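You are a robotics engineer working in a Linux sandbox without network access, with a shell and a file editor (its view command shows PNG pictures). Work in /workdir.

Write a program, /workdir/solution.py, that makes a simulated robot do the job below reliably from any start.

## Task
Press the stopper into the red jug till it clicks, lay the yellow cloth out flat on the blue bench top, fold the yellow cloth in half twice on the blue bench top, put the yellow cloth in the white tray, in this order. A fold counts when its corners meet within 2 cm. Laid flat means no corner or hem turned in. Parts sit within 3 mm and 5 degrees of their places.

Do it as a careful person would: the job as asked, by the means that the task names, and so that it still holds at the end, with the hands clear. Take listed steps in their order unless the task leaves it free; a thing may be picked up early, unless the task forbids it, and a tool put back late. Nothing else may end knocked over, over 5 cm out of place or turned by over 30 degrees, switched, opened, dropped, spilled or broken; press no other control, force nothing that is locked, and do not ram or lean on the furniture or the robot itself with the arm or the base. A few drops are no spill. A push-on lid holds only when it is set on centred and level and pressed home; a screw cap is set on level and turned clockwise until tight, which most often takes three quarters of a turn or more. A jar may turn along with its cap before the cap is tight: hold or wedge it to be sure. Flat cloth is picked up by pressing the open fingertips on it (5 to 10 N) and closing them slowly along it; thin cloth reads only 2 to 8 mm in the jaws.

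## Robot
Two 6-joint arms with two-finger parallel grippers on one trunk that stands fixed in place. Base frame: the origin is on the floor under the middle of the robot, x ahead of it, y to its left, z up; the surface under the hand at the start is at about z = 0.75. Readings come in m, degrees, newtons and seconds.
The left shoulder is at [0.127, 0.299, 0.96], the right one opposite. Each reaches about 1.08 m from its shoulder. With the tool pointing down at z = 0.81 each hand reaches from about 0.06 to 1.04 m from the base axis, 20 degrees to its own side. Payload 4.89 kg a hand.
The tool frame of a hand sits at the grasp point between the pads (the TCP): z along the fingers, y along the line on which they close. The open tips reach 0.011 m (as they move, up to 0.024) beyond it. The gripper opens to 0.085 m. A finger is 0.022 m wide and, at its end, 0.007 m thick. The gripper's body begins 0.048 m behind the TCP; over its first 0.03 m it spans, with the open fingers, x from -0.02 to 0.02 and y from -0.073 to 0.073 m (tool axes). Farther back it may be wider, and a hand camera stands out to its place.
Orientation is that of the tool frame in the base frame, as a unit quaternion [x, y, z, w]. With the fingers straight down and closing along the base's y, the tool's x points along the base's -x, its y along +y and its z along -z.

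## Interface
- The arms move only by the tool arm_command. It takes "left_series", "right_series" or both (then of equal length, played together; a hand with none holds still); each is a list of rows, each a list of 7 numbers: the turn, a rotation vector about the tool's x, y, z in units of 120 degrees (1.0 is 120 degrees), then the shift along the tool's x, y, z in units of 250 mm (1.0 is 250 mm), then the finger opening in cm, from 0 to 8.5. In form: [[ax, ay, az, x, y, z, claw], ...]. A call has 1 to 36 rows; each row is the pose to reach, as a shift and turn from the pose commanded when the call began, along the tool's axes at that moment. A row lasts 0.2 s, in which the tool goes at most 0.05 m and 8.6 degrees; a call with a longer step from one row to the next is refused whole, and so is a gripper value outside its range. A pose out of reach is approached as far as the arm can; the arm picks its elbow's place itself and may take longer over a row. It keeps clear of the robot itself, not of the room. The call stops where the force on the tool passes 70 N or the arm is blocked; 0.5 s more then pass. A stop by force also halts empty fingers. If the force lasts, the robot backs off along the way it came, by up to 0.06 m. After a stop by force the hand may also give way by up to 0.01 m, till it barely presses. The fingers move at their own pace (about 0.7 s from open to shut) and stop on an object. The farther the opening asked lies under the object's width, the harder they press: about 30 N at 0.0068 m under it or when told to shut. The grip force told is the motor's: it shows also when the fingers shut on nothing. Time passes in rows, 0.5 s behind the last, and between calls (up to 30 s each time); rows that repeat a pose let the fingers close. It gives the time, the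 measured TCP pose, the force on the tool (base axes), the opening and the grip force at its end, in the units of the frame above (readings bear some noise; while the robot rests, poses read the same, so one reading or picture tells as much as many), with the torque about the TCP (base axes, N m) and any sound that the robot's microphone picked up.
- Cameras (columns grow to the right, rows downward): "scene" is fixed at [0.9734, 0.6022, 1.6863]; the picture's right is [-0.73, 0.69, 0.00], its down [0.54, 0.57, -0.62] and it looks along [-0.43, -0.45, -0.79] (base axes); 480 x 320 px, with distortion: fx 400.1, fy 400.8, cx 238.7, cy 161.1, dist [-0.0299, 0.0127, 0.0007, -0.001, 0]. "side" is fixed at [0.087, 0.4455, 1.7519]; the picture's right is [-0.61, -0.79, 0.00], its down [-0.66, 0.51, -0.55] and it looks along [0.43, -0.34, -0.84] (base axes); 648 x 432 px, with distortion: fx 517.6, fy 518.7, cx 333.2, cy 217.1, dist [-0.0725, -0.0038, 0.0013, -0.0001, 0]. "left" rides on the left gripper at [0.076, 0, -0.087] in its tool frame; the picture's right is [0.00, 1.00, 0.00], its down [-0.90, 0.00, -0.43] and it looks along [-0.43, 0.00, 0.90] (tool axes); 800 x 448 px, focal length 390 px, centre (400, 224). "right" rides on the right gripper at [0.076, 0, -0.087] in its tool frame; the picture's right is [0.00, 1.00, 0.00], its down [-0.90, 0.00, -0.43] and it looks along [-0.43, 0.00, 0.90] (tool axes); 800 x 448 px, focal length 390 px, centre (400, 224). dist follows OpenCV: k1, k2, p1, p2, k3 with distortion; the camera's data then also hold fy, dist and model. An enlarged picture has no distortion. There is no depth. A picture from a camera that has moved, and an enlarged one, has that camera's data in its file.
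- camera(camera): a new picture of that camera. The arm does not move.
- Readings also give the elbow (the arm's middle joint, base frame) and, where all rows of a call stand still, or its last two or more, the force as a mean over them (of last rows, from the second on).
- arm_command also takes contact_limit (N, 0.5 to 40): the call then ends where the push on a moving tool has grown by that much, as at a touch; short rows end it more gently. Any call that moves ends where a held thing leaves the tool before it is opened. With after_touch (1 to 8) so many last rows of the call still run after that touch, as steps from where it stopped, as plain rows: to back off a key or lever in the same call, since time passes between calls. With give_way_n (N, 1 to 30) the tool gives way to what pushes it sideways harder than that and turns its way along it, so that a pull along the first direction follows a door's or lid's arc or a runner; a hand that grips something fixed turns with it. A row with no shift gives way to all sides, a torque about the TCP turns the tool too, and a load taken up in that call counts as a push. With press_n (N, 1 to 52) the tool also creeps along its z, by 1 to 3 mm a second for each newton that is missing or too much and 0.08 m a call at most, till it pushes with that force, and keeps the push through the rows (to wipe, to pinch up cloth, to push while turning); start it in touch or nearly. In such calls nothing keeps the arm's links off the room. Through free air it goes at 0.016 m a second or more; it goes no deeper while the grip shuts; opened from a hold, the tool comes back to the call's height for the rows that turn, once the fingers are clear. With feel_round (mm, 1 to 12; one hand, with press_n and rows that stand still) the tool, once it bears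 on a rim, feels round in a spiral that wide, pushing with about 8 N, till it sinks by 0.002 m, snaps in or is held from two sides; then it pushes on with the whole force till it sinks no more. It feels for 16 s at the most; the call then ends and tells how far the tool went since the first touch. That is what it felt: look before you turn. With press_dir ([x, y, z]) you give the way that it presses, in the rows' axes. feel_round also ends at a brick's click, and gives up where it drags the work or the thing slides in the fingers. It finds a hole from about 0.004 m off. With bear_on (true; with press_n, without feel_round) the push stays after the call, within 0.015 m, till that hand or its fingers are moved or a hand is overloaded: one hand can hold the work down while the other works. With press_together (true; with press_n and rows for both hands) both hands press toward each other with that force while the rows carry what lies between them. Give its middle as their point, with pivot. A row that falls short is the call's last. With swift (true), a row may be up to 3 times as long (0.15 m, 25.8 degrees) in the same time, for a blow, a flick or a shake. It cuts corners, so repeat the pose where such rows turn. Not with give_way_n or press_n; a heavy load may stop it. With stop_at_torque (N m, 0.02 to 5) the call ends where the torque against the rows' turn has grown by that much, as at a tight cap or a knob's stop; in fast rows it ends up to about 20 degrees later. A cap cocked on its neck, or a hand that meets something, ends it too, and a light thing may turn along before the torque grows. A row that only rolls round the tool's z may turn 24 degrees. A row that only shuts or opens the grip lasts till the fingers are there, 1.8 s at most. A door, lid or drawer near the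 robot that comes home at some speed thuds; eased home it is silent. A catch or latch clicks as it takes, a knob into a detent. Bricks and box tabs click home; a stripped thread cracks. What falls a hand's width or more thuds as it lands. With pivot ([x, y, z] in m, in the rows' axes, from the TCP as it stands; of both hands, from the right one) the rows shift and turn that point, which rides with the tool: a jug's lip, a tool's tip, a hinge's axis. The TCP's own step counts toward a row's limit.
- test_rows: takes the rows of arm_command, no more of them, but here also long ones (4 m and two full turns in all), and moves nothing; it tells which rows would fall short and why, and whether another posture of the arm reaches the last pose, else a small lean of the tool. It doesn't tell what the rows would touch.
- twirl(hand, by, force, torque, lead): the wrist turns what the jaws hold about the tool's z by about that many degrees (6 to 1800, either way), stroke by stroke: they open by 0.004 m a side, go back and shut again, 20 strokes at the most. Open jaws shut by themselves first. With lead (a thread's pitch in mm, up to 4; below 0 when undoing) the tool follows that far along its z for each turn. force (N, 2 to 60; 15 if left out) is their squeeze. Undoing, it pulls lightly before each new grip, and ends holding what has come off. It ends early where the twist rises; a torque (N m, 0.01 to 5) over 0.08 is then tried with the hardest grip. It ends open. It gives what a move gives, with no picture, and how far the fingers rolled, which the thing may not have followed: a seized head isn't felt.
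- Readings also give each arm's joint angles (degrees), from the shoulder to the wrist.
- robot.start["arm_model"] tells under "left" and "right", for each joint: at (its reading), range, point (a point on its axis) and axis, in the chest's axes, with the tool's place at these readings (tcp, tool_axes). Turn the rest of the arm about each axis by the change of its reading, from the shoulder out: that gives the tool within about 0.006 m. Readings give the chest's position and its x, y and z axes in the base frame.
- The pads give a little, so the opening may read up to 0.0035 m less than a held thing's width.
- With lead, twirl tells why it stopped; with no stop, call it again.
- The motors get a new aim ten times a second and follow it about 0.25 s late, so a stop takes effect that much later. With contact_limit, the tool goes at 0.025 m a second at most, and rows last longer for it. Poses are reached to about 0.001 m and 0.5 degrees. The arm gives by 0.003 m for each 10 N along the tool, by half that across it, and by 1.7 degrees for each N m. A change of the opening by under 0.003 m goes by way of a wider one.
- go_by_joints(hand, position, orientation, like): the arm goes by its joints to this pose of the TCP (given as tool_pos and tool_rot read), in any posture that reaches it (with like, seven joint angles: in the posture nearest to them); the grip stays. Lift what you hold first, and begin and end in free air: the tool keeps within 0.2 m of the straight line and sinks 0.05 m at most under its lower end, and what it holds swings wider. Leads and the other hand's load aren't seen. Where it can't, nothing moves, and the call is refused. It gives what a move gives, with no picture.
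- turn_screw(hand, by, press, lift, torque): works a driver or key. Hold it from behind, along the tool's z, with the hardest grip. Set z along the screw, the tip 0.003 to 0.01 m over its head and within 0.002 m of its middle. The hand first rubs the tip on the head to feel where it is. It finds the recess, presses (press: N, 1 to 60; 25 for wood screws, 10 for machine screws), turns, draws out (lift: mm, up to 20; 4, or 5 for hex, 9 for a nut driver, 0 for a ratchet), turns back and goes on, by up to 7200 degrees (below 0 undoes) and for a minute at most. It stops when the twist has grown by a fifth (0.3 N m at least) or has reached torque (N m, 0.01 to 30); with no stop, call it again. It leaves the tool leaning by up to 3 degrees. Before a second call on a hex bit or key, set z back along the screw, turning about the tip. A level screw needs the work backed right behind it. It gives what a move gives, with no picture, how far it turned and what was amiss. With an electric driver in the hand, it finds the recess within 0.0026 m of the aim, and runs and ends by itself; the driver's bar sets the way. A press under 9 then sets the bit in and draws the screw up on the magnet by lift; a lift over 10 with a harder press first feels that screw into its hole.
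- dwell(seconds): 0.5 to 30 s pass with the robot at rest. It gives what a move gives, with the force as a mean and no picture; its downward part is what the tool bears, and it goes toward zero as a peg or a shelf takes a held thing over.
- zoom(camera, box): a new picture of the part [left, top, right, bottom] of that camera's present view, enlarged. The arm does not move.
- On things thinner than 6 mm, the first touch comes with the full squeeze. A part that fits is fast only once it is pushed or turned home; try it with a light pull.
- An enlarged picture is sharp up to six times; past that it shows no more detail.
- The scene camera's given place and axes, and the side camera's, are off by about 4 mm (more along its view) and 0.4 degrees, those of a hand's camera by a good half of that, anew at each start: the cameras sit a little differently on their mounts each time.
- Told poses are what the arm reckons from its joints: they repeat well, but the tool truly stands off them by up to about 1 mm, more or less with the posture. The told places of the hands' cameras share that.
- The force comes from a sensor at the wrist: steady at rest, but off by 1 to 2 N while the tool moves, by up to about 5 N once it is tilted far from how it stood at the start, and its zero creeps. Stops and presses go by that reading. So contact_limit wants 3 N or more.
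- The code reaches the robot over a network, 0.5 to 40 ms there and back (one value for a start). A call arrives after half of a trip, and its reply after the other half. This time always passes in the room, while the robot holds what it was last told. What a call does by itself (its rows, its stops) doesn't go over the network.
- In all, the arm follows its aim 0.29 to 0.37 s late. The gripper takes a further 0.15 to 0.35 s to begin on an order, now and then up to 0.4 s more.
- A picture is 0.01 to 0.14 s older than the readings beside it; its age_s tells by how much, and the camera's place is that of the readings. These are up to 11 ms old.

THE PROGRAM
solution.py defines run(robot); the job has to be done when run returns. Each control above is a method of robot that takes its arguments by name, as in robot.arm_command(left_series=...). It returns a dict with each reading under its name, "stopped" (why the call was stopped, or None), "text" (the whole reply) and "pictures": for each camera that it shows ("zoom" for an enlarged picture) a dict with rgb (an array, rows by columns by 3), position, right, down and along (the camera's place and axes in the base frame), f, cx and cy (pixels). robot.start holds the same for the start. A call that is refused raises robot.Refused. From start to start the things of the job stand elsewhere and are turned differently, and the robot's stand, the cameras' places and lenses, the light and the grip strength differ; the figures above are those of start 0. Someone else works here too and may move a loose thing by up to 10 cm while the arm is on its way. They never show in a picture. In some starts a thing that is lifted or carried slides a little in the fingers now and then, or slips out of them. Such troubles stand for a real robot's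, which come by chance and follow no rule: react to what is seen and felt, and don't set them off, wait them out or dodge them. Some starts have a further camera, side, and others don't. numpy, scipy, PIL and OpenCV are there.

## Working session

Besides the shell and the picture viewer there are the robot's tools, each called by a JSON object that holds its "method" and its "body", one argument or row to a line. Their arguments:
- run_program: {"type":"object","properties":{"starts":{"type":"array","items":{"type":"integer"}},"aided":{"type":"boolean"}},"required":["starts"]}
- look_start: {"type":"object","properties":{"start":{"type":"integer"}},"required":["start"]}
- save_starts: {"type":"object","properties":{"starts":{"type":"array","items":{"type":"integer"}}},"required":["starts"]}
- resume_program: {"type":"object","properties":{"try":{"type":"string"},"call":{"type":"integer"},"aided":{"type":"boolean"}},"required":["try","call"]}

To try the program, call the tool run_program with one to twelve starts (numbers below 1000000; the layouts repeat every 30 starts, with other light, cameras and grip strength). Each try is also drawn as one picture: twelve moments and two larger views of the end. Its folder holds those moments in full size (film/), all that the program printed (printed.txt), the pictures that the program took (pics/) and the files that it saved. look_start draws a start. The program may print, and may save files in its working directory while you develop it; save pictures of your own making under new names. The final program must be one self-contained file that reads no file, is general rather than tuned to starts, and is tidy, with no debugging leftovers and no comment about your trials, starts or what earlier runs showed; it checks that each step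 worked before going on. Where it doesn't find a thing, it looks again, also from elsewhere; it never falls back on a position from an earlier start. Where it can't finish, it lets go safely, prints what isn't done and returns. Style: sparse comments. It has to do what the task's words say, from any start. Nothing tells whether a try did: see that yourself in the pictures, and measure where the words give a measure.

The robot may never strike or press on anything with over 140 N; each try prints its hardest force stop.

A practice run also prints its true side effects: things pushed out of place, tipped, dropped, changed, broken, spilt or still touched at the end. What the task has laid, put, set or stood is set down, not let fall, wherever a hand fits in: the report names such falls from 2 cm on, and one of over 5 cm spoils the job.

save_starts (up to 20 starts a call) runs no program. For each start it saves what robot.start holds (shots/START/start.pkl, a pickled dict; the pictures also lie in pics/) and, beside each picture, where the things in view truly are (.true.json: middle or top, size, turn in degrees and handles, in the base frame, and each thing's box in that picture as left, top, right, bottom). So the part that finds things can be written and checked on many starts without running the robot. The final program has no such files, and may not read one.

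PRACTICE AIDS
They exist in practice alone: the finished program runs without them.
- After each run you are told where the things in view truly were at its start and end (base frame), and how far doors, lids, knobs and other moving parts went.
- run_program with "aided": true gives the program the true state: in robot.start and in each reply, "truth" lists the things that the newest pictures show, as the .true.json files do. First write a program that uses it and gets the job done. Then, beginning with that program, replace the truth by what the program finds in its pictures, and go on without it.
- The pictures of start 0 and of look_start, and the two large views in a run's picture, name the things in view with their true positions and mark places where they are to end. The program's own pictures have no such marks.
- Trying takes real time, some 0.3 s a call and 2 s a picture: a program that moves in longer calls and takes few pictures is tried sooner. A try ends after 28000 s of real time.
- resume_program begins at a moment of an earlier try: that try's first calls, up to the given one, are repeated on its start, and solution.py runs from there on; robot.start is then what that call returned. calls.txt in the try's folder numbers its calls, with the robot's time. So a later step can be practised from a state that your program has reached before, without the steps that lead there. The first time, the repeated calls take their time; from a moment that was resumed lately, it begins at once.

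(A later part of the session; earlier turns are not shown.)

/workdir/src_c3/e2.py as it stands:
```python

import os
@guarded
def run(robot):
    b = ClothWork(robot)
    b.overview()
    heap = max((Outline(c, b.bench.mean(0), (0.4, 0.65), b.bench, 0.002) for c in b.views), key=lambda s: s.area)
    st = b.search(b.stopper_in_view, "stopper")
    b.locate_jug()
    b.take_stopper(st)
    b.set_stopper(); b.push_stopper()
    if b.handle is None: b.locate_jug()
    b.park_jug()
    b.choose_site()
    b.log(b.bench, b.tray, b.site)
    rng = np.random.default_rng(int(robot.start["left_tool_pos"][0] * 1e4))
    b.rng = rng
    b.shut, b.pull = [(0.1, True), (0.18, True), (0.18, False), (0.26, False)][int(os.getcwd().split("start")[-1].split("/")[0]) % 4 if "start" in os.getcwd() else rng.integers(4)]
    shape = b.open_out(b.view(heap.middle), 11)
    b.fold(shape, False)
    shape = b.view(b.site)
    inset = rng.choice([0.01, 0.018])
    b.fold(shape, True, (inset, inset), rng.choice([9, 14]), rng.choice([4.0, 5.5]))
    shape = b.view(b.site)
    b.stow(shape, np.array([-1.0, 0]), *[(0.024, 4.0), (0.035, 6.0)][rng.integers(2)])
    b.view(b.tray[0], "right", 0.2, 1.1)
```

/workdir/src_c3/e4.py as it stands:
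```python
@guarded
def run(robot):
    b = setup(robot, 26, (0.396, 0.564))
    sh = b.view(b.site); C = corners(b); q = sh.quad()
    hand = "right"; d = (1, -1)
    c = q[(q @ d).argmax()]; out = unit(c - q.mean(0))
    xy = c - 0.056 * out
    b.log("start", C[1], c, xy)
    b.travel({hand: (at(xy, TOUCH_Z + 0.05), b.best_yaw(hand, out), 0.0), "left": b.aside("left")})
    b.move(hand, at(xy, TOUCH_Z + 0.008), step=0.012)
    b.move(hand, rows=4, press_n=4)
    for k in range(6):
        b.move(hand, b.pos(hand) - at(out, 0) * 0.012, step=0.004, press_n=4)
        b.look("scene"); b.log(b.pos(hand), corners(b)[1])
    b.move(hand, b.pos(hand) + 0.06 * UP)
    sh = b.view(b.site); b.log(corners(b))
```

```bash
cd /workdir && cat src/shape.py src/arm.py src/body.py
```

```text
SIDE = 0.335
CELL = 0.028


class Outline:
    """The cloth's outline on the bench, counter-clockwise in steps of 2 mm."""

    STEP = 0.002

    def __init__(self, cams, middle, half, bench, res=0.001, z=BENCH_Z + 0.002):
        m = self.map = Map(cams, middle, half, res, z)
        field = m.seen & inside(m.xy, bench, -0.03)
        core = largest(opened((m.yellow > 0.3) & field, int(0.005 / res) | 1))
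        near = cv2.distanceTransform((~core).astype(np.uint8), cv2.DIST_L2, 3) * res < 0.014
        warm = (m.rgb[..., 0] - m.rgb[..., 2]) / (m.light + 8) > 0.17
        jug = opened((m.red > 0.45) & (m.yellow < 0.1), int(0.013 / res) | 1)
        warm &= ~ndimage.binary_dilation(jug, iterations=int(0.003 / res)) & inside(m.xy, bench, 0.004)
        self.mask = ndimage.binary_fill_holes(largest(opened(core | (warm & near & field), 3)))
        self.area = self.mask.sum() * res ** 2
        self.found = self.area > 0.0015
        if not self.found:
            return
        rim = max(cv2.findContours(self.mask.astype(np.uint8), cv2.RETR_EXTERNAL, cv2.CHAIN_APPROX_NONE)[0], key=len)[:, 0, ::-1]
        if cv2.contourArea(np.ascontiguousarray(rim), True) < 0:
            rim = rim[::-1]
        line = ndimage.gaussian_filter1d(m.place(rim), 1.5, axis=0, mode="wrap")
        run = np.r_[0, np.cumsum(norm(np.diff(line, axis=0)))]
        marks = np.arange(0, run[-1], self.STEP)
        self.points = np.stack([np.interp(marks, run, line[:, k]) for k in (0, 1)], 1)
        hidden = cv2.distanceTransform(np.pad(m.seen, 1).astype(np.uint8), cv2.DIST_L2, 3)[1:-1, 1:-1] * res
        self.cut = ndimage.map_coordinates(hidden, m.cell(self.points).T, order=0) < 0.004
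        self.whole = not self.cut.any()
        self.middle = m.xy[self.mask].mean(0)

    def arms(self, length):
        k = int(round(length / self.STEP))
        return np.roll(self.points, -k, 0) - self.points, np.roll(self.points, k, 0) - self.points

    def angle(self, length):
        a, b = self.arms(length)
        return np.degrees(np.arctan2(a[:, 0] * b[:, 1] - a[:, 1] * b[:, 0], (a * b).sum(1))) % 360

    def inward(self, i, length=0.024):
        a, _ = self.arms(length)
        return turned(unit(a[i]), self.angle(length)[i] / 2)

    def covers(self, xy):
        return ndimage.map_coordinates(self.mask.astype(np.uint8), self.map.cell(np.atleast_2d(xy)).T, order=0) > 0

    def stretch(self, i, first, last):
        return self.points[np.arange(i + first, i + last, 1 if last > first else -1) % len(self.points)]

    def tips(self):
        """Indices of the convex corners."""
        sharp = (self.angle(0.012) + self.angle(0.024)) / 2
        peak = (sharp == ndimage.minimum_filter1d(sharp, 17, mode="wrap")) & (sharp < 150)
        return np.flatnonzero(peak & (ndimage.maximum_filter1d(self.cut, 9, mode="wrap") == 0))

    def hems(self, i, length=0.04):
        """Lines fitted to both sides of a tip: where they meet, their directions and how rough they are."""
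        lines = []
        for sign in (1, -1):
            p = self.stretch(i, 3 * sign, int(length / self.STEP) * sign)
            _, s, axes = np.linalg.svd(p - p.mean(0), full_matrices=False)
            lines.append((p.mean(0), axes[0] * np.sign(axes[0] @ (p[-1] - p[0])), s[1] / np.sqrt(len(p))))
        (p, a, ra), (q, b, rb) = lines
        t = np.linalg.lstsq(np.c_[a, -b], q - p, rcond=0.05)[0]
        return p + t[0] * a, a, b, max(ra, rb)

    def cornerness(self, i):
        """How much a tip looks like one of the cloth's own corners, 0 to 1."""
        meet, a, b, rough = self.hems(i, 0.026)
        spread = bearing(b) - bearing(a)
        off = spread % 360 - 88
        blunt = norm(self.stretch(i, -4, 5) - meet).min()
        return float(np.exp(-(off / (16 if off > 0 else 30)) ** 2 - (max(blunt - 0.002, 0) / 0.002) ** 2 - (rough / 0.0012) ** 2))

    def grip(self, i, toward, corner=False):
        """Where to pinch by this point of the outline: across the hem that runs toward the other hand."""
        if corner or self.cornerness(i) > 0.3:
            meet, a, b, _ = self.hems(i, 0.045)
            hem, across = (a, turned(a, 90)) if a @ toward > b @ toward else (b, turned(b, -90))
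            if norm(meet - self.points[i]) > 0.005:
                meet = self.points[i]
            return dict(edge=meet, hem=hem, axis=across, xy=meet + CELL * across + 0.014 * hem)
        return dict(edge=self.points[i], axis=self.inward(i), xy=self.points[i] + 0.03 * self.inward(i))

    def nearest(self, xy):
        return self.points[norm(self.points - xy).argmin()]

    def quad(self):
        """The four corners of the rectangle that the outline comes nearest to, each side fitted by itself."""
        box = cv2.boxPoints(cv2.minAreaRect(self.points.astype(np.float32))).astype(float)
        if cv2.contourArea(box.astype(np.float32), True) < 0:
            box = box[::-1]
        ends = [norm(self.points - c).argmin() for c in box]
        lines = []
        for i, j in zip(ends, np.roll(ends, -1)):
            n = max((j - i) % len(self.points), 8)
            p = self.stretch(i, n // 8, n - n // 8)
            vx, vy, x, y = cv2.fitLine(p.astype(np.float32), cv2.DIST_L1, 0, 1e-4, 1e-3).ravel()
            lines.append((np.array([x, y]), np.array([vx, vy])))
        corners = []
        for (p, a), (q, b) in zip(lines[-1:] + lines, lines):
            corners.append(p + a * np.linalg.lstsq(np.c_[a, -b], q - p, rcond=0.05)[0][0])
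        return np.array(corners, float)


class Arm:
    """Joint model of one arm, for reach and clearance checks."""

    def __init__(self, start, hand):
        m = start["arm_model"][hand]
        chest, axes = np.array(start["chest position"]), np.array(start["chest axes"])
        self.keep = [i for i, r in enumerate(m["range"]) if r[1] > r[0]]
        self.at = np.radians(m["at"])[self.keep]
        self.range = np.radians(m["range"])[self.keep]
        self.point = np.array(m["point"])[self.keep] @ axes + chest
        self.axis = np.array([unit(a) for a in np.array(m["axis"])[self.keep] @ axes])
        self.tcp = np.array(m["tcp"]) @ axes + chest
        self.tool = Rotation.from_quat(start[hand + "_tool_rot"]).as_matrix()
        self.cross = np.array([np.cross(np.eye(3), a) for a in self.axis])

    def forward(self, q):
        R, t = np.eye(3), np.zeros(3)
        points, axes = [], []
        for p, a, K, d in zip(self.point, self.axis, self.cross, q - self.at):
            points.append(R @ p + t)
            axes.append(R @ a)
            R = R @ (np.eye(3) + np.sin(d) * K + (1 - np.cos(d)) * K @ K)
            t = points[-1] - R @ p
        return R @ self.tcp + t, R @ self.tool, np.array(points), np.array(axes)

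    def solve(self, p, r, q):
        goal = r.as_matrix()
        for _ in range(40):
            tcp, R, points, axes = self.forward(q)
            err = np.r_[p - tcp, 0.3 * cv2.Rodrigues(goal @ R.T)[0].ravel()]
            if np.linalg.norm(err) < 5e-4:
                return q if q[2] > np.radians(14) and abs(np.sin(q[4])) > 0.25 else None
            J = np.vstack([np.cross(axes, tcp - points).T, 0.3 * axes.T])
            dq = J.T @ np.linalg.solve(J @ J.T + 1e-4 * np.eye(6), err)
            q = np.clip(q + dq * min(1, 0.4 / np.abs(dq).max()), self.range[:, 0], self.range[:, 1])
        return None

    def spheres(self, q, claw):
        """Rows of x, y, z and radius that cover the arm from the elbow down."""
        tcp, R, points, _ = self.forward(q)
        elbow, wrist1, wrist2 = points[2:5]
        hub = tcp - 0.242 * R[:, 2]
        balls = [(*(elbow + (wrist1 - elbow) * t), 0.045) for t in np.linspace(0, 1, 8)]
        balls += [(*elbow, 0.07), (*wrist1, 0.055), (*(wrist1 + wrist2) / 2, 0.045), (*wrist2, 0.048), (*hub, 0.048)]
        balls += [(*(tcp - d * R[:, 2]), 0.043) for d in (0.09, 0.13, 0.18)]
        balls += [(*(tcp + R @ [0.076, 0, -0.087]), 0.032)]
        for side in (-1, 1):
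            balls += [(*(tcp + R @ [0, side * (claw / 200 + out), z]), r)
                      for out, z, r in ((0.004, 0.01, 0.013), (0.014, -0.02, 0.018), (0.012, -0.05, 0.022))]
        return np.array(balls)


class Failed(Exception):
    pass


class Unsafe(Failed):
    pass


class Body:
    """Motion in the base frame. A pose is (position, (yaw, pitch, roll), claw in cm)."""

    def __init__(self, robot):
        self.robot = robot
        self.now = robot.start
        self.claw = {h: 8.5 for h in HANDS}
        self.arms = {h: Arm(robot.start, h) for h in HANDS}
        self.bench = None
        self.tray = None
        self.jug = None
        self.handle = None

    def pos(self, hand):
        return np.array(self.now[hand + "_tool_pos"], float)

    def rot(self, hand):
        return Rotation.from_quat(self.now[hand + "_tool_rot"])

    def gap(self, hand):
        return float(self.now[hand + "_finger_gap"])

    def force(self, hand):
        return np.array(self.now[hand + "_contact_force"], float)

    def joints(self, hand):
        return np.radians(self.now[hand + "_joint angles"])[self.arms[hand].keep]

    def attitude(self, hand):
        """Yaw, pitch and roll, with the yaw counted as the wrist has wound it."""
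        a, q = angles(self.rot(hand)), np.degrees(self.joints(hand))
        wound = (q[0] - q[5]) * self.arms[hand].axis[0, 2]
        a[0] = wound + wrap(a[0] - wound)
        return a

    def solve(self, hand, p, a):
        a, q = np.r_[a, 0, 0][:3], self.joints(hand)
        q[5] = q[0] - np.radians(a[0]) * self.arms[hand].axis[0, 2]
        return self.arms[hand].solve(p, down(*a), q)

    def call(self, name, **args):
        reply = getattr(self.robot, name)(**args)
        if "left_tool_pos" in reply:
            self.now = reply
        return reply

    def look(self, camera):
        return Cam(self.call("camera", camera=camera)["pictures"][camera], self.claw.get(camera))

    def zoom(self, camera, box):
        return Cam(self.call("zoom", camera=camera, box=[int(round(b)) for b in box])["pictures"]["zoom"])

    def rows(self, hand, poses):
        p0, r0 = self.pos(hand), self.rot(hand).inv()
        return [[*((r0 * down(*a)).as_rotvec(degrees=True) / 120).tolist(), *(r0.apply(p - p0) / 0.25).tolist(), float(c)]
                for p, a, c in poses]

    def play(self, tracks, **options):
        n = len(next(iter(tracks.values())))
        for i in range(0, n, 36):
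            part = {h: t[i:i + 36] for h, t in tracks.items()}
            reply = self.call("arm_command", **{h + "_series": self.rows(h, t) for h, t in part.items()}, **options)
            for h, t in part.items():
                self.claw[h] = t[-1][2]
            if reply["stopped"]:
                break
        return reply

    def plan(self, legs, step=0.042, turn=7.5):
        """Cuts legs, each {hand: pose} with None for 'as it is', into rows."""
        state = {h: (self.pos(h), self.attitude(h), self.claw[h]) for h in HANDS if any(h in leg for leg in legs)}
        tracks = {h: [] for h in state}
        for leg in legs:
            goal, n = {}, leg.get("rows", 1)
            for h, old in state.items():
                p, a, c = (o if v is None else v for o, v in zip(old, tuple(leg.get(h, ())) + (None,) * 3))
                goal[h] = (np.array(p, float), np.r_[a, 0, 0][:3].astype(float), c)
                n = max(n, norm(goal[h][0] - old[0]) / leg.get("step", step), norm(goal[h][1] - old[1]) / turn)
            n = int(np.ceil(n))
            for h, (p0, a0, c0) in state.items():
                p1, a1, c1 = goal[h]
                for t in np.arange(1, n + 1) / n:
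                    tracks[h].append((p0 + (p1 - p0) * t, a0 + (a1 - a0) * t, c0 + (c1 - c0) * t if leg.get("ease") else c1))
                tracks[h] += [tracks[h][-1]] * leg.get("rest", 0)
            state = goal
        return tracks

    def room(self, balls, near=None):
        """The least gap between these spheres and the walls or the jug."""
        p, r = balls[:, :3], balls[:, 3]
        gaps = [1.0]
        if self.bench is not None:
            gaps += [(p[:, 1] - r - self.bench[0, 1]).min() + 0.01, (self.bench[1, 0] - p[:, 0] - r).min() - 0.02]
        if self.tray is not None and near != "tray":
            middle, half, turn = self.tray[:3]
            out = norm(np.maximum(np.abs(turned(p[:, :2] - middle, -turn)) - half, 0))
            gaps.append((np.hypot(out, np.maximum(p[:, 2] - TRAY_RIM, 0)) - r).min() - 0.004)
        if self.jug is not None and near != "jug":
            posts = [(self.jug, 0.037, JUG_TOP - 0.07), (self.jug, 0.028, JUG_TOP - 0.025)]
            if self.handle is None:
                posts += [(self.jug, 0.065, JUG_TOP - 0.065)]
            else:
                posts += [(self.jug + d * heading(self.handle), 0.016, JUG_TOP - 0.03) for d in (0.047, -0.03)]
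            for xy, radius, top in posts:
                gaps.append((np.hypot(norm(p[:, :2] - xy), np.maximum(p[:, 2] - top, 0)) - radius - r).min())
        return min(gaps)

    def safe(self, tracks, near=None, margin=0.006):
        """Whether all rows are in reach and clear of the walls, the jug and the other arm."""
        q = {h: self.joints(h) for h in HANDS}
        balls = {h: self.arms[h].spheres(q[h], self.claw[h]) for h in HANDS}

        def gap():
            a, b = balls.values()
            between = (norm(a[:, None, :3] - b[None, :, :3]) - a[:, None, 3] - b[None, :, 3]).min()
            return min(between - 0.01, *(self.room(balls[h], near) for h in tracks))

        least = min(margin, gap() - 0.002)
        for row in zip(*tracks.values()):
            for h, (p, a, claw) in zip(tracks, row):
                q[h] = self.arms[h].solve(p, down(*a), q[h])
                if q[h] is None:
                    self.why = ("reach", h, p, a)
                    return False
                balls[h] = self.arms[h].spheres(q[h], claw)
            if gap() < least:
                self.why = ("gap", gap(), [self.room(balls[h], near) for h in tracks], row)
                return False
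        return True

    def go(self, *legs, step=0.042, turn=7.5, near=None, **options):
        tracks = self.plan(legs, step, turn)
        if not self.safe(tracks, near):
            raise Unsafe("no clear way for the arm", self.why)
        return self.play(tracks, **options)

    def move(self, hand, p=None, a=None, claw=None, rows=1, rest=0, **options):
        return self.go({hand: (p, a, claw), "rows": rows, "rest": rest}, **options)

    def within_reach(self, hand, p, a):
        """The point, drawn toward the shoulder as far as the arm needs."""
        arm, p = self.arms[hand], np.array(p, float)
        for _ in range(30):
            q = self.solve(hand, p, a)
            if q is not None and q[2] > np.radians(20):
                break
            p[:2] += 0.012 * unit(arm.point[0, :2] - p[:2])
        return p

    def route(self, goals, then=(), floor=BENCH_Z + 0.11):
        """Legs that bring the hands to their goals over whatever stands between, or None."""
        for height in (floor, JUG_TOP + 0.05, JUG_TOP + 0.11):
            for turn_late in (False, True):
                rise, cross = {}, {}
                for h, (p, a, claw) in goals.items():
                    here, now = self.pos(h), self.attitude(h)
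                    a = now if a is None else a
                    if here[2] < height - 0.005 and (norm(here[:2] - p[:2]) > 0.02 or abs(now[0] - np.ravel(a)[0]) > 10):
                        rise[h] = (self.within_reach(h, at(here, height), now),)
                        cross[h] = (self.within_reach(h, at(p, max(height, p[2])), a), None if turn_late else a, claw)
                    elif here[2] >= height - 0.005:
                        cross[h] = (self.within_reach(h, at(p, max(height, p[2])), a), None if turn_late else a, claw)
                legs = [leg for leg in (rise, cross) if leg] + [dict(goals, rest=1)]
                if self.safe(self.plan(legs + list(then))):
                    return legs
        return None

    def travel(self, goals, **options):
        legs = self.route(goals, **options)
        if legs is None:
            raise Unsafe("no clear way for the arm", self.why)
        return self.go(*legs)
```

```bash
cd /workdir && cat src/jug.py src/cloth.py
```

```text
class Bench(Body):
    """Finds the things on the bench."""

    def __init__(self, robot):
        super().__init__(robot)
        self.views = []
        self.lens_error = np.zeros(2)
        self.stoppered = False

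    def aside(self, hand):
        y = 0.5 if hand == "left" else max(self.bench[0, 1] + 0.15, -0.48)
        return np.array([0.46, y, JUG_TOP + 0.11]), (0, 0, 0), 8.5

    def survey(self, ahead=0.64, left=0.0):
        goals = {"left": (np.array([ahead, 0.27 + left, 1.2]), (0, -22), 8.5),
                 "right": (np.array([ahead, -0.14 + min(left, 0) / 2, 1.2]), (0, -22), 8.5)}
        self.travel({h: (self.within_reach(h, p, a), a, c) for h, (p, a, c) in goals.items()})
        self.views = [self.look(h) for h in HANDS]
        return self.views

    def search(self, find, what):
        """Looks from one place after another till find makes something of the pictures."""
        for place in (None, (0.64, 0), (0.52, 0.13), (0.76, 0.1), (0.52, -0.12), (0.76, -0.1)):
            try:
                views = self.views if place is None else self.survey(*place)
            except Unsafe:
                continue
            for cam in views:
                found = find(cam)
                if found is not None:
                    return found
        raise Failed(f"the {what} was not found")

    def overview(self):
        first = [Cam(self.robot.start["pictures"][h], 8.5) for h in HANDS]
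        self.bench = self.search(lambda cam: find_bench(first + self.views), "blue bench top")

        def tray(cam):
            found = find_tray(cam, self.bench)
            return found if found is not None and found[1].min() > 0.08 else None

        self.tray = self.search(tray, "white tray")


class JugWork(Bench):
    HAND = "left"

    def free_yaw(self, xy, z, claw, prefer=0.0):
        """The yaw nearest to the preferred one that leaves the most room at this place."""
        arm, options = self.arms[self.HAND], []
        for yaw in np.arange(-135, 136, 15.0):
            q = self.solve(self.HAND, at(xy, z), yaw)
            if q is not None:
                options.append((min(self.room(arm.spheres(q, claw)), 0.035) - 0.00005 * abs(yaw - prefer), yaw))
        if not options:
            raise Failed("the stopper is out of reach")
        return max(options)[1]

    def over_jug(self, xy, yaw):
        self.travel({self.HAND: (at(xy, JUG_TOP + 0.08), yaw, 8.5)})
        return self.look(self.HAND)

    def find_neck(self, cam, near):
        if not self.stoppered:
            return find_mouth(cam, near)
        xy, score = find_stopper(cam, near, 0.13, JUG_TOP - STOPPER_H)
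        return xy if score > 0.6 else None

    def locate_jug(self):
        """Looks at the mouth from two opposite sides, which also tells how the camera sits."""
        hand = self.HAND
        for _ in range(4):
            def red(cam):
                return max(filter(None, (find_red(c, self.bench) for c in self.views)), key=lambda f: f[1], default=None)

            guess = self.search(red, "red jug")[0]
            self.views, self.jug, self.handle = [], guess, None
            self.travel({hand: (at(guess, JUG_TOP + 0.08), -90, 8.5), "right": self.aside("right")})
            first = self.look(hand)
            mouth = self.find_neck(first, guess)
            if mouth is not None and norm(mouth - guess) > 0.035:
                first = self.over_jug(mouth, -90)
                mouth = self.find_neck(first, mouth)
            if mouth is None:
                continue
            second = self.over_jug(self.pos(hand)[:2] + 2 * (mouth - self.pos(hand)[:2]), 90)
            again = self.find_neck(second, mouth)
            if again is not None and norm(again - mouth) < 0.016:
                self.jug = (mouth + again) / 2
                self.lens_error = turned((again - mouth) / 2, -90)
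                self.handle = find_handle([first, second], self.jug)
                return
        raise Failed("the jug's mouth was not found")

    def seen_at(self, xy):
        return xy - turned(self.lens_error, self.attitude(self.HAND)[0])

    def stopper_in_view(self, cam):
        xy, score = find_stopper(cam, self.bench.mean(0), (self.bench[1] - self.bench[0]) / 2, bench=self.bench)
        return xy if score > 0.82 else None

    def take_stopper(self, xy):
        hand, grip_z = self.HAND, BENCH_Z + STOPPER_H + 0.001
        for _ in range(5):
            yaw = self.free_yaw(xy, grip_z, 7.5, self.attitude(hand)[0])
            self.travel({hand: (at(xy, BENCH_Z + 0.12), yaw, 7.5)})
            found, score = find_stopper(self.look(hand), xy, 0.12, bench=self.bench)
            if score < 0.8:
                self.views = []
                xy = self.search(self.stopper_in_view, "stopper")
                continue
            moved, xy = norm(found - xy) > 0.02, self.seen_at(found)
            if moved:
                continue
            self.go({hand: (at(xy, grip_z + 0.04),)}, {hand: (at(xy, grip_z),), "step": 0.014})
            self.move(hand, claw=3.8)
            if abs(self.gap(hand) - 2 * STOPPER_R) < 0.005:
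                return
            self.go({hand: (None, None, 7.5)}, {hand: (at(xy, BENCH_Z + 0.12),)})
        raise Failed("the stopper could not be picked up")

    def set_stopper(self):
        """Sets the held stopper into the mouth; False if it was lost on the way."""
        hand = self.HAND
        seat = self.pos(hand)[2] - BENCH_Z + MOUTH_Z - 0.004
        self.move(hand, at(self.pos(hand), seat + 0.08))
        for _ in range(4):
            if self.gap(hand) < 2 * STOPPER_R - 0.006:
                return False
            self.move(hand, at(self.jug, seat + 0.08), rest=1, near="jug")
            mouth = find_mouth(self.look(hand), self.jug)
            self.log("mouth", None if mouth is None else self.seen_at(mouth) - self.jug)
            if mouth is None or norm(self.seen_at(mouth) - self.jug) < 0.003:
                break
            if norm(self.seen_at(mouth) - self.jug) > 0.008:
                self.handle = None
            self.jug = self.seen_at(mouth)
        self.move(hand, at(self.jug, seat + 0.014), rest=1, near="jug")
        self.move(hand, at(self.jug, seat - 0.012), step=0.003, contact_limit=4, near="jug")
        self.log("touch", self.pos(hand)[2] - seat)
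        self.move(hand, claw=6.5, near="jug")
        self.stoppered = True
        return True

    def push_stopper(self):
        """Presses on the stopper with the shut fingertips; True once it has clicked home."""
        hand = self.HAND
        self.go({hand: (at(self.jug, JUG_TOP + 0.04),)}, {hand: (None, None, 0.0)}, near="jug")
        heard = self.move(hand, at(self.jug, JUG_TOP + 0.012), step=0.004, contact_limit=4, near="jug")["text"]
        heard += self.move(hand, rows=5, press_n=25, near="jug")["text"]
        self.log("top", self.pos(hand)[2], "snap" in heard)
        self.move(hand, at(self.jug, JUG_TOP + 0.08), None, 8.5, near="jug")
        return "snap" in heard

    def move_jug(self, way):
        hand = self.HAND
        yaw = wrap(self.handle, 180)
        grip_z = BENCH_Z + 0.175
        self.over_jug(self.jug, yaw)
        self.move(hand, at(self.jug, grip_z), step=0.025, near="jug", rest=1)
        self.move(hand, claw=3.0, near="jug")
        self.go({hand: (at(self.jug, grip_z + 0.008),)}, *({hand: (at(xy, grip_z + 0.008),)} for xy in way), step=0.03, near="jug")
        self.move(hand, at(way[-1], grip_z - 0.004), step=0.003, contact_limit=4, near="jug")
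        self.log("jug down", self.pos(hand)[2] - grip_z)
        self.go({hand: (None, None, 8.5)}, {hand: (at(way[-1], JUG_TOP + 0.08),)}, near="jug")
        self.jug = np.array(way[-1])

    def park_jug(self):
        self.home = self.jug.copy()
        x = self.bench[0, 0] + 0.065
        self.move_jug([(min(x + 0.02, self.jug[0]), self.jug[1]), (x, self.bench[1, 1] - 0.07)])


TOUCH_Z = BENCH_Z + 0.025
JAWS = 4.0
SIGN = {"left": 1, "right": -1}


class ClothWork(JugWork):
    def __init__(self, robot):
        super().__init__(robot)
        self.chance = np.random.default_rng(0)
        self.hints, self.trailing = [], None

    def choose_site(self):
        self.tray_side = self.tray[0][1] + self.tray[1].max()
        self.site = np.array([max(self.bench[0, 0] + 0.045, 0.5) + SIDE / 2, max(self.tray_side + 0.25, -0.02)])

    def view(self, middle, hand="left", half=0.32, z=1.2):
        other = HANDS[hand == "left"]
        p = self.within_reach(hand, at(middle + [-0.29 * (z - BENCH_Z), 0.02 * SIGN[hand]], z), 0)
        self.travel({hand: (p, (0, 0, 0), 8.5), other: self.aside(other)})
        cams = [self.look(hand)]
        shape = Outline(cams, middle, half, self.bench)
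        for pitch in (16, -16):
            if not shape.found or ((shape.points[shape.cut, 0] - p[0] - 0.05) * pitch > 0).any():
                self.move(hand, p + [0.0016 * pitch, 0, 0.0017 * pitch], (0, pitch), rest=1)
                cams.append(self.look(hand))
                shape = Outline(cams, middle, half, self.bench)
        self.log("view", shape.area / SIDE ** 2, shape.found and (shape.whole, shape.middle))
        save(f"view{self.ncall:03d}", cams)
        return shape

    def best_yaw(self, hand, axis, turn=0.0):
        """Of the yaws that close the fingers along this axis, the one that suits the wrist now and after the turn."""
        best = -35 * SIGN[hand]
        options = wrap(bearing(axis) - 90, 180) + np.array([-180, 0, 180])
        return min(options, key=lambda y: abs(y + turn - best) + 3 * max(abs(y - best) - 120, 0))

    def closer(self, hand, grip):
        """The grip, set right by a look from just above it; None if the cloth is not there."""
        cam = self.look(hand)
        save(f"hover{self.ncall:03d}{hand}", cam)
        shape = Outline(cam, grip["edge"], 0.08, self.bench, 0.0005)
        if not shape.found or norm(shape.nearest(grip["edge"]) - grip["edge"]) > 0.02:
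            self.log("not there", hand)
            return None
        if "hem" in grip:
            tips = [i for i in shape.tips() if norm(shape.points[i] - grip["edge"]) < 0.015]
            if tips:
                new = shape.grip(max(tips, key=shape.cornerness), grip["hem"], True)
                offset = -turned(self.lens_error, self.attitude(hand)[0]) * (hand == self.HAND)
                self.log("closer", hand, new["edge"] - grip["edge"], new["xy"] - grip["xy"], offset, "tip", new["edge"] + offset)
                if norm(new["xy"] - grip["xy"]) < 0.015:
                    return dict(grip, xy=new["xy"] + offset)
        return grip

    def holding(self, hands):
        return [h for h in hands if self.gap(h) > 0.0009]

    def hover(self, grips):
        return {h: (at(g["xy"], TOUCH_Z + 0.07), g["yaw"], g.get("jaws", JAWS)) for h, g in grips.items()}

    def pinch(self, grips, press=9):
        """Pinches the cloth up at these places; lets go again unless every hand has it."""
        self.travel(self.hover(grips))
        grips = {h: self.closer(h, g) for h, g in grips.items()}
        if None in grips.values():
            return False
        self.go({h: (at(g["xy"], TOUCH_Z + 0.03),) for h, g in grips.items()},
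                {"step": 0.012, **{h: (at(g["xy"], TOUCH_Z + 0.006),) for h, g in grips.items()}})
        self.go({"rows": 4, **{h: () for h in grips}}, {"rows": 2, "ease": True, **{h: (None, None, self.shut) for h in grips}}, press_n=press)
        weak = [h for h in grips if self.now[h + "_gripper_force"] < 4 and self.gap(h) < 0.004]
        if weak:
            self.go({h: (None, None, 0.55) for h in weak}, {h: (None, None, 0.0) for h in weak}, press_n=3)
        self.log("pinched", [(self.gap(h), self.now[h + "_gripper_force"]) for h in grips], weak)
        self.go({"step": 0.015, **{h: (self.pos(h) + 0.04 * UP,) for h in grips}})
        self.log("lifted", [(self.gap(h), self.now[h + "_gripper_force"]) for h in grips], self.now["stopped"])
        for h in grips: save(f"held{self.ncall + 1:03d}{h}", self.look(h))
        if len(self.holding(grips)) == len(grips):
            return True
        self.go({"step": 0.015, **{h: (at(g["xy"], TOUCH_Z + 0.005),) for h, g in grips.items()}})
        self.release(grips)
        return False

    def release(self, hands, jaws=JAWS, near=None):
        self.go({h: (None, None, jaws) for h in hands}, near=near)
        self.go({"step": 0.02, **{h: (self.pos(h) + 0.06 * UP,) for h in hands}}, near=near)

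    def carry(self, *legs, **options):
        """Goes on to the last leg's end also if the cloth slips from a hand on the way."""
        if self.go(*legs, **options)["stopped"]:
            self.log("stopped", self.now["stopped"])
            self.go(legs[-1], **options)

    def trail(self, shape):
        """Lifts the cloth by one tip and draws it out along the bench."""
        hand = "left"
        for i in sorted(shape.tips(), key=lambda i: shape.cornerness(i) + self.chance.uniform(0, 0.2), reverse=True):
            inward = shape.inward(i)
            grip = dict(edge=shape.points[i], xy=shape.points[i] + 0.033 * inward, yaw=self.best_yaw(hand, inward))
            if self.route(self.hover({hand: grip}), [{hand: (at(grip["xy"], TOUCH_Z),)}]):
                break
        else:
            return False
        self.log("trail from", grip["xy"], shape.cornerness(i))
        if not self.pinch({hand: grip}):
            return False
        end = self.within_reach(hand, at((self.site[0] - 0.02, self.site[1] - 0.13), TOUCH_Z + 0.06), 0)
        start = self.within_reach(hand, at(end[:2] + [0, 0.45], 1.19), 0)
        self.carry({hand: (self.within_reach(hand, at(grip["xy"], 1.1), grip["yaw"]),)}, {hand: (start, 0)},
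                   {hand: (at(end, TOUCH_Z + 0.006),), "step": 0.03})
        self.release([hand])
        self.hints, self.trailing = [(end[:2], shape.cornerness(i))], np.array([0, 1.0])
        return True

    def drape(self, grips, middle, along, way, drop, least=0.0, height=0.004, lean=0):
        """Legs that hang the cloth between both hands, and a function for those that lay it down along the way."""
        line = grips["left"]["xy"] - grips["right"]["xy"]
        mid, turn = grips["right"]["xy"] + line / 2, wrap(bearing(along) - bearing(line))
        width = max(norm(line) - 0.005, least)
        end = middle + way * (drop / 2 - 0.01)
        hang, top = end - way * (drop + 0.055), TOUCH_Z + drop + 0.028
        final = {h: g["yaw"] + turn + g.get("twist", 0) for h, g in grips.items()}
        pitch = 30 * np.clip((hang[0] + abs(along[0]) * width / 2 + 0.4 * (top - 1.1) - 0.7) / 0.15, 0, 1)
        rise = []
        for t in (0.25, 0.5, 0.75, 1):
            c, half = mid + (hang - mid) * t * t, turned(unit(line), turn * t) * width / 2
            z = TOUCH_Z + 0.04 + (top - TOUCH_Z - 0.04) * min(1, 1.4 * t)
            rise.append({h: (at(c + s * half, z), (grips[h]["yaw"] + (final[h] - grips[h]["yaw"]) * t, pitch * min(1, 1.6 * t)))
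                         for h, s in SIGN.items()})

        def lay(width, shift=0.0):
            def both(xy, z, pitch):
                return {h: (at(xy + along * (s * width / 2 + shift), z), (final[h], pitch)) for h, s in SIGN.items()}

            last = max(lean * way[0], 150 * (end[0] - 0.84)) if end[0] > 0.84 else lean * way[0]
            return [both(hang, top, pitch), both(end - 0.015 * way, TOUCH_Z + max(height, 0.025), last), dict(both(end, TOUCH_Z + height, last), step=0.012)]

        return rise, lay, width

    def can_drape(self, grips, rise, lay, width):
        touch = {h: (at(g["xy"], TOUCH_Z),) for h, g in grips.items()}
        legs = lay(width)
        leave = {h: (legs[-1][h][0] + [0.01, 0, 0.07], None, JAWS) for h in HANDS}
        return self.route(self.hover(grips), [touch] + rise + legs + [leave])

    def stretch(self, widest):
        """Draws the hands apart till the cloth is taut; how far apart they then are, or None."""
        line = self.pos("left") - self.pos("right")
        extra = unit(line) * (widest - norm(line)) / 2
        legs = {h: (self.pos(h) + s * extra,) for h, s in SIGN.items()}
        if len(self.holding(HANDS)) == 2 and self.safe(self.plan([legs])):
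            self.go(legs, step=0.005, contact_limit=3)
            self.log("taut", self.now["stopped"], norm(self.pos("left") - self.pos("right")))
            return norm(self.pos("left") - self.pos("right"))

    def pairs(self, shape, doubt):
        """Pairs of outline points, the likeliest neighbouring corners first."""
        tips = shape.tips()
        rated = {i: -0.1 for i in np.flatnonzero(shape.angle(0.03) < 178)[::12] if not shape.cut[i]}
        rated.update({i: shape.cornerness(i) for i in tips})
        if len(tips):
            for xy, sure in self.hints:
                i = min(tips, key=lambda i: norm(shape.points[i] - xy))
                if norm(shape.points[i] - xy) < 0.06:
                    rated[i] = 0.7 * max(rated[i], sure)
            if self.trailing is not None:
                i = max(tips, key=lambda i: shape.points[i] @ self.trailing)
                rated[i] = max(rated[i], 0.7)
        pairs = []
        luck = {i: self.chance.uniform(0, doubt) for i in rated}
        for i, j in ((i, j) for i in rated for j in rated if i < j):
            d = norm(shape.points[i] - shape.points[j])
            fresh = 0 if self.trailing is None else ((shape.points[i] + shape.points[j]) / 2 - shape.middle) @ self.trailing
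            if 0.15 < d < 0.48:
                fit = 4 * max(SIDE - 0.02 - d, 0) + min(30 * max(d - SIDE - 0.02, 0), 1.5)
                pairs.append((rated[i] + rated[j] + rated[i] * rated[j] - fit + luck[i] + luck[j]
                              + fresh * (8 if shape.area > 0.7 * SIDE ** 2 else 2), i, j))
        return [(i, j, rated[i], rated[j]) if shape.points[i, 1] > shape.points[j, 1] else (j, i, rated[j], rated[i])
                for _, i, j in sorted(pairs, reverse=True)]

    def spread(self, shape, doubt, height, lean, flip=False, only=None, over=None):
        """Hangs the cloth from two corners and lays it down so that the held hem is not turned over."""
        along = np.array([0, 1.0])
        for i, j, *sure in self.pairs(shape, doubt)[:30]:
            if only and not only(shape.points[i], shape.points[j]): continue
            line = unit(shape.points[i] - shape.points[j])
            grips = {"left": shape.grip(i, -line), "right": shape.grip(j, line)}
            turn = wrap(90 - bearing(grips["left"]["xy"] - grips["right"]["xy"]))
            lies = 0
            for h, g in grips.items():
                g["twist"] = wrap(-turn - bearing(g["axis"]), 180) * (1 if "hem" in g else 0.5)
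                g["yaw"] = self.best_yaw(h, g["axis"], turn + g["twist"])
                lies += turned(g["axis"], turn)[0] * (2 if "hem" in g else 1)
            way = np.array([-1.0 if (lies > 0) != flip else 1.0, 0])
            middle = self.site + 0.025 * way
            if over:
                way = np.array([-1.0, 0]); middle = np.array([self.bench[0, 0] - over + (SIDE - CELL) / 2 - 0.01, self.site[1]])
            rise, lay, width = self.drape(grips, middle, along, way, SIDE - CELL, 0.24 if self.pull else 0.285, height, lean)
            if self.can_drape(grips, rise, lay, width):
                break
        else:
            return False
        self.log("spread", way, shape.points[i], shape.points[j], np.round(sure, 2), ["hem" in g for g in grips.values()])
        if not self.pinch(grips):
            return False
        self.carry(*rise)
        if self.pull: width = (self.stretch(0.44) or width) - 0.008
        self.look("scene")
        self.carry(*lay(width, max(0, self.tray_side + 0.08 + width / 2 - self.site[1])), step=0.03)
        self.hints, self.trailing = [(self.pos(h)[:2] + 0.03 * way, c) for h, c in zip(HANDS, sure)], -way
        self.log("laid", [(self.gap(h), self.now[h + "_gripper_force"]) for h in grips])
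        self.release(HANDS)
        return True

    def smooth(self, shape, way, length=0.065):
        """Presses on the two corners that lie this way and slides the cloth along, which draws out what is tucked under behind."""
        q = shape.quad()
        ends = dict(zip(HANDS, sorted(sorted(q, key=lambda p: p @ way)[2:], key=lambda p: -p[1])))
        line = unit(ends["left"] - ends["right"])
        way = turned(line, 90) * np.sign(turned(line, 90) @ way)
        starts = {h: ends[h] - 0.03 * way - 0.03 * s * line for h, s in SIGN.items()}
        goals = {h: starts[h] + length * way + 0.002 * s * line for h, s in SIGN.items()}
        for pitch in (0, 10, 20):
            tilt = {h: (bearing(line) - 90, pitch) for h in HANDS}
            back = 0.024 * np.array([np.sin(np.radians(pitch)), 0, 0])
            hover = {h: (at(starts[h], TOUCH_Z + 0.04) - back, tilt[h], 1.0) for h in HANDS}
            if self.route(hover, [{h: (at(goals[h], TOUCH_Z + z) - back,) for h in HANDS} for z in (0, 0.05)]):
                break
        else:
            return False
        self.log("smooth", way, pitch)
        self.travel(hover)
        self.go({h: (at(starts[h], TOUCH_Z + 0.006) - back,) for h in HANDS}, step=0.012)
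        self.go({"rows": 4, **{h: () for h in HANDS}}, {h: (at(goals[h], TOUCH_Z + 0.006) - back,) for h in HANDS}, step=0.012, press_n=4)
        self.go({h: (self.pos(h) + 0.05 * UP,) for h in HANDS}, step=0.02)
        return True

    def is_flat(self, shape):
        q = shape.quad()
        sides = norm(q - np.roll(q, 1, 0))
        gaps = np.array([norm(shape.points - c).min() for c in q])
        self.log("flat?", sides, gaps, shape.area / SIDE ** 2)
        return shape.whole and sides.min() > SIDE - 0.016 and gaps.max() < 0.009 and shape.area > 0.93 * SIDE ** 2

    def open_out(self, shape, tries):
        best, doubt, fresh = 0, 0.1, False
        self.trail(shape)
        for _ in range(tries):
            shape = self.view(self.site)
            if self.is_flat(shape):
                return shape
            doubt = 0.1 if shape.area > min(best + 0.05 * SIDE ** 2, 0.8 * SIDE ** 2) else doubt + 0.3
            best = max(best, shape.area)
            if fresh and shape.area > 0.8 * SIDE ** 2 and self.smooth(shape, self.trailing):
                fresh = False
                continue
            v = self.rng.choice([0.03, 0.06]), self.rng.choice([0, 30])
            self.log("VAR", self.shut, *v)
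            fresh = self.spread(shape, doubt, *v)
            if not fresh:
                self.log("no spread")
                if shape.area < 0.5 * SIDE ** 2 and doubt > 0.3:
                    self.trail(self.view(self.site))
        raise Failed("the cloth could not be laid flat")

    def fold(self, shape, second, insets=(0.016, 0.016), press=9, jaws=JAWS):
        """Pinches both ends of the middle line, lifts till the halves hang together and lays them down."""
        q = shape.quad()
        mids = (q + np.roll(q, 1, 0)) / 2
        lines = sorted([(mids[0], mids[2]), (mids[1], mids[3])], key=lambda l: norm(l[0] - l[1]) if second else abs(unit(l[0] - l[1])[0]))
        ends = dict(zip(HANDS, sorted(lines[0], key=lambda p: -p[1])))
        line = unit(ends["left"] - ends["right"])
        grips = {}
        for (h, s), inset in zip(SIGN.items(), insets):
            edge = shape.nearest(ends[h])
            grips[h] = dict(edge=edge, xy=ends[h] + line * ((edge - ends[h]) @ line - s * inset), jaws=jaws, yaw=bearing(line) - 90 - 90 * s)
        for goal, side in ((g, s) for g in ((90, 60, 120) if second else (25, 155, 45, 135)) for s in (90, -90)):
            along = heading(goal)
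            way = turned(along, side)
            rise, lay, width = self.drape(grips, self.site, along, way, SIDE / 2)
            if self.can_drape(grips, rise, lay, width):
                break
        else:
            self.log("no fold", self.why)
            return False
        self.log("fold", second, goal, way, ends, insets, press, jaws)
        if not self.pinch(grips, press):
            return False
        self.carry(*rise, step=0.03)
        self.look("scene")
        self.carry(*lay(width), step=0.025)
        self.release(HANDS)
        return True

    def stow(self, shape, spine_way, inset, jaws, press=9):
        hand = "right"
        q = shape.quad()
        mids = (q + np.roll(q, 1, 0)) / 2
        k = (mids @ spine_way).argmax()
        out = unit(mids[k] - mids[k - 2])
        middle, _, turn = self.tray[:3]
        way = min((heading(turn + a) for a in (0, 90, 180, 270)), key=lambda w: w[0])
        swing = wrap(bearing(way) - bearing(out))
        grip = dict(edge=shape.nearest(mids[k]), xy=mids[k] - inset * out, yaw=self.best_yaw(hand, out, swing), jaws=jaws)
        self.log("stow", inset, jaws, grip)
        self.travel({"left": self.aside("left"), **self.hover({hand: grip})})
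        if not self.pinch({hand: grip}, press):
            return False
        drop = SIDE / 2 - 0.01 - inset - jaws / 200
        end, hang = middle + way * (0.055 - inset + jaws / 200 - 0.01), middle - way * 0.105
        top, yaw = TOUCH_Z + drop + 0.065, grip["yaw"] + swing
        self.carry({hand: (at(grip["xy"], top),)}, {hand: (at(hang, top), yaw), "rest": 3}, step=0.03)
        self.look("scene")
        self.carry({hand: (at(hang + 0.012 * way, top - 0.045),)}, {hand: (at(end - 0.01 * way, TOUCH_Z + 0.03),)},
                   {hand: (at(end, TOUCH_Z + 0.012),), "step": 0.012}, step=0.02, near="tray")
        self.release([hand], 3.0, "tray")
        return True
```

```bash
cd /workdir && cat src/dbg.py src/e2.py src/e4h.py src/e4.py
```

```text
import time as _time, pickle as _pickle, json as _json
_T0 = _time.time()
def truth(reply, name):
    for x in reply.get("truth") or []:
        if x["name"] == name: return x
def save(name, cams):
    one = lambda cam: dict(rgb=cam.rgb, position=cam.pos, right=cam.R[0], down=cam.R[1], along=cam.R[2], f=cam.K[0,0], fy=cam.K[1,1], cx=cam.K[0,2], cy=cam.K[1,2], dist=cam.dist, jaws=cam.jaws)
    _pickle.dump([one(c) for c in cams] if isinstance(cams, list) else one(cams), open(name + ".pkl", "wb"))
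np.set_printoptions(precision=4, suppress=True, linewidth=200)
def _log(self, *a):
    with open("log.txt", "a") as f:
        print(f"[{self.now['time']:.1f} {_time.time()-_T0:.0f}s c{self.ncall}]", *a, file=f)
Body.log = _log
Body.ncall = 0
_call = Body.call
def _call2(self, name, **args):
    r = _call(self, name, **args)
    self.ncall += 1
    extra = [l for l in r["text"].split("\n") if not l.startswith(("left_", "right_", "chest", "time", "left joints", "right joints"))]
    with open("log.txt", "a") as f:
        if name in ("camera", "zoom"):
            print(f"      c{self.ncall} {name} {args}", file=f)
        else:
            hs = [h for h in HANDS if h + "_series" in args]
            print(f"      c{self.ncall} t{r['time']:.1f}", {k: v for k, v in args.items() if "series" not in k}, *[f"{h[0]}:{len(args[h+'_series'])} p{self.pos(h)} a{angles(self.rot(h)).round(0)} f{self.force(h)} g{self.gap(h)} {r[h+'_gripper_force']}" for h in hs], [e[:170] for e in extra] or "", file=f)
    if r.get("truth"):
        with open("truth.jsonl", "a") as f: print(_json.dumps(dict(call=self.ncall, name=name, truth=r["truth"])), file=f)
    return r
Body.call = _call2
def guarded(f):
    def run(robot):
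        import traceback
        try: f(robot)
        except Exception:
            open("log.txt", "a").write(traceback.format_exc()); print("EXC")
    return run
def resumed(robot, layout):
    st = _pickle.load(open(f"/workdir/shots/{layout}/start.pkl", "rb"))
    class R:
        start = st
        Refused = robot.Refused
        def __getattr__(self, k): return getattr(robot, k)
    b = ClothWork(R())
    b.now = robot.start
    b.claw = {h: min(round(b.gap(h) * 100, 1), 8.5) if b.gap(h) > 0.01 else 0.0 for h in HANDS}
    return b

import os
@guarded
def run(robot):
    b = ClothWork(robot)
    n = int(os.getcwd().split("start")[-1].split("/")[0]) if "start" in os.getcwd() else int(robot.start["left_tool_pos"][0] * 1e4)
    V.update(along=(0.014, 0.04)[n % 2], tent=n % 3 > 0)
    b.log("VAR", V["along"], "T" if V["tent"] else "D")
    b.overview()
    heap = max((Outline(c, b.bench.mean(0), (0.4, 0.65), b.bench, 0.002) for c in b.views), key=lambda s: s.area)
    st = b.search(b.stopper_in_view, "stopper")
    b.locate_jug()
    b.take_stopper(st)
    if b.set_stopper(): b.push_stopper()
    if b.handle is None: b.locate_jug()
    b.park_jug()
    b.choose_site()
    b.log(b.bench, b.tray, b.site)
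    shape = b.open_out(b.view(heap.middle), 10)
    b.fold(shape, False)
    shape = b.view(b.site)
    b.fold(shape, True, (0.016, 0.016), 9, 5.5)
    shape = b.view(b.site)

def setup(robot, layout, jug):
    b = resumed(robot, layout)
    T = {}
    import glob
    for f in glob.glob(f'/workdir/shots/{layout}/pics/*.true.json'):
        for t in _json.load(open(f))['things']: T[t['name']] = t
    c = np.array(T['blue bench top']['top'][:2]); b.bench = np.array([c - [.345, .605], c + [.345, .605]])
    b.tray = (c + [-.13, -.32], np.array([.115, .115]), 0.0, True); b.jug = np.array(jug); b.stoppered = True
    b.shut, b.pull = 0.0, True
    b.choose_site()
    return b

def corners(b):
    return np.array(truth(b.now, "yellow cloth")["own_corners"])

def shots(b, hand, xy, out, name):
    """pictures of a corner from three sides"""
    for k, d in enumerate((-55, 0, 55)):
        o = turned(out, d)
        yaw = b.best_yaw(hand, turned(o, 90))
        for yaw in (wrap(bearing(o) - 180), wrap(bearing(o) - 180) + 360, wrap(bearing(o) - 180) - 360):
            g = {hand: (at(xy + 0.045 * o, TOUCH_Z + 0.02), yaw, 8.5)}
            if b.route(g):
                b.travel(g); save(f"shot{name}{k}", b.look(hand)); break


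def zoomed(b, p, name, half=0.06, camera="scene"):
    cam = Cam(b.robot.start["pictures"][camera]); u, v = cam.project(p); r = cam.K[0, 0] * half / norm(p - cam.pos)
    save(f"zoom{b.ncall:03d}{name}", b.zoom(camera, [u - r, v - r, u + r, v + r]))

def rel(b):
    C = corners(b); return [f"{norm(C[k, :2] - C[:, :2].mean(0)) * 1000:.0f}/z{(C[k, 2] - .75) * 1000:.0f}" for k in range(4)]

def press_at(b, xy, out, force=9, rows=4):
    hand = "left" if xy[1] > b.site[1] else "right"
    b.travel({hand: (at(xy, TOUCH_Z + 0.05), b.best_yaw(hand, out), 0.0), HANDS[hand == "left"]: b.aside(HANDS[hand == "left"])})
    b.move(hand, at(xy, TOUCH_Z + 0.006), step=0.012)
    b.move(hand, rows=rows, press_n=force)
    b.move(hand, b.pos(hand) + 0.06 * UP, rest=3)
    b.look("scene")

def slide(b, middle, line, radius, path, jaws=6.0, press=4, snap=None):
    z = BENCH_Z + 0.025 - 0.011 * (jaws / 8.5) ** 2
    def pose(c, a, dz):
        return {h: (at(c + s * radius * heading(a), z + dz), a - 90 - 90 * s, jaws) for h, s in SIGN.items()}
    b.travel(pose(middle, line, 0.05))
    b.go(pose(middle, line, 0.006), step=0.012)
    b.go({"rows": 4, **{h: () for h in HANDS}}, press_n=press)
    c0, a0 = middle, line
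    for c, a in path:
        dz = np.mean([b.pos(h)[2] for h in HANDS]) - z
        n = int(np.ceil(max(abs(a - a0) / 4, norm(c - c0) / 0.012, 1)))
        b.go(*[pose(c0 + (c - c0) * t, a0 + (a - a0) * t, dz) for t in np.arange(1, n + 1) / n], press_n=press)
        c0, a0 = c, a
        save("zoom%03d" % b.ncall, b.look("scene")); b.log(corners(b).ravel())
    b.go({h: (b.pos(h) + 0.05 * UP,) for h in HANDS}, step=0.02)

def trial(b, jaws, press, inset):
    sh = b.view(b.site); C0 = corners(b)
    q = sh.quad(); mids = (q + np.roll(q, 1, 0)) / 2
    ends = dict(zip(HANDS, sorted(min([(mids[0], mids[2]), (mids[1], mids[3])], key=lambda l: norm(l[0] - l[1])), key=lambda p: -p[1])))
    line = unit(ends["left"] - ends["right"])
    grips = {h: dict(edge=ends[h], xy=ends[h] - s * inset * line, jaws=jaws, yaw=bearing(line) - 90 - 90 * s) for h, s in SIGN.items()}
    b.travel(b.hover(grips))
    tip = 0.012 * (jaws / 8.5) ** 2
    b.go({h: (at(g["xy"], TOUCH_Z + 0.03),) for h, g in grips.items()}, {"step": 0.012, **{h: (at(g["xy"], TOUCH_Z + 0.005 - tip),) for h, g in grips.items()}})
    b.go({"rows": 4, **{h: () for h in grips}}, press_n=press)
    for c in np.linspace(jaws, 0, 5)[1:]:
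        b.go({"rows": 2, "ease": True, **{h: (None, None, c) for h in grips}}, press_n=press)
        b.look("scene"); d = (corners(b) - C0)[:, :2] @ turned(line, 90)
        b.log(c, (d * 1000).round(), [(b.gap(h), b.force(h)[2]) for h in HANDS])
    save("zoom%03d" % b.ncall, b.look("right"))
    for dz in (0.04, 0.13):
        b.go({"step": 0.015, "rest": 3, **{h: (b.pos(h) + dz * UP,) for h in grips}})
        save("zoom%03d" % b.ncall, b.look("right")); b.log([(b.gap(h), b.now[h + "_gripper_force"]) for h in HANDS], corners(b).ravel())
    save("zoom%03d" % b.ncall, b.look("scene"))

@guarded
def run(robot):
    b = setup(robot, 11, (0.441, 0.515))
    trial(b, 8.5, 9, 0.016)
```

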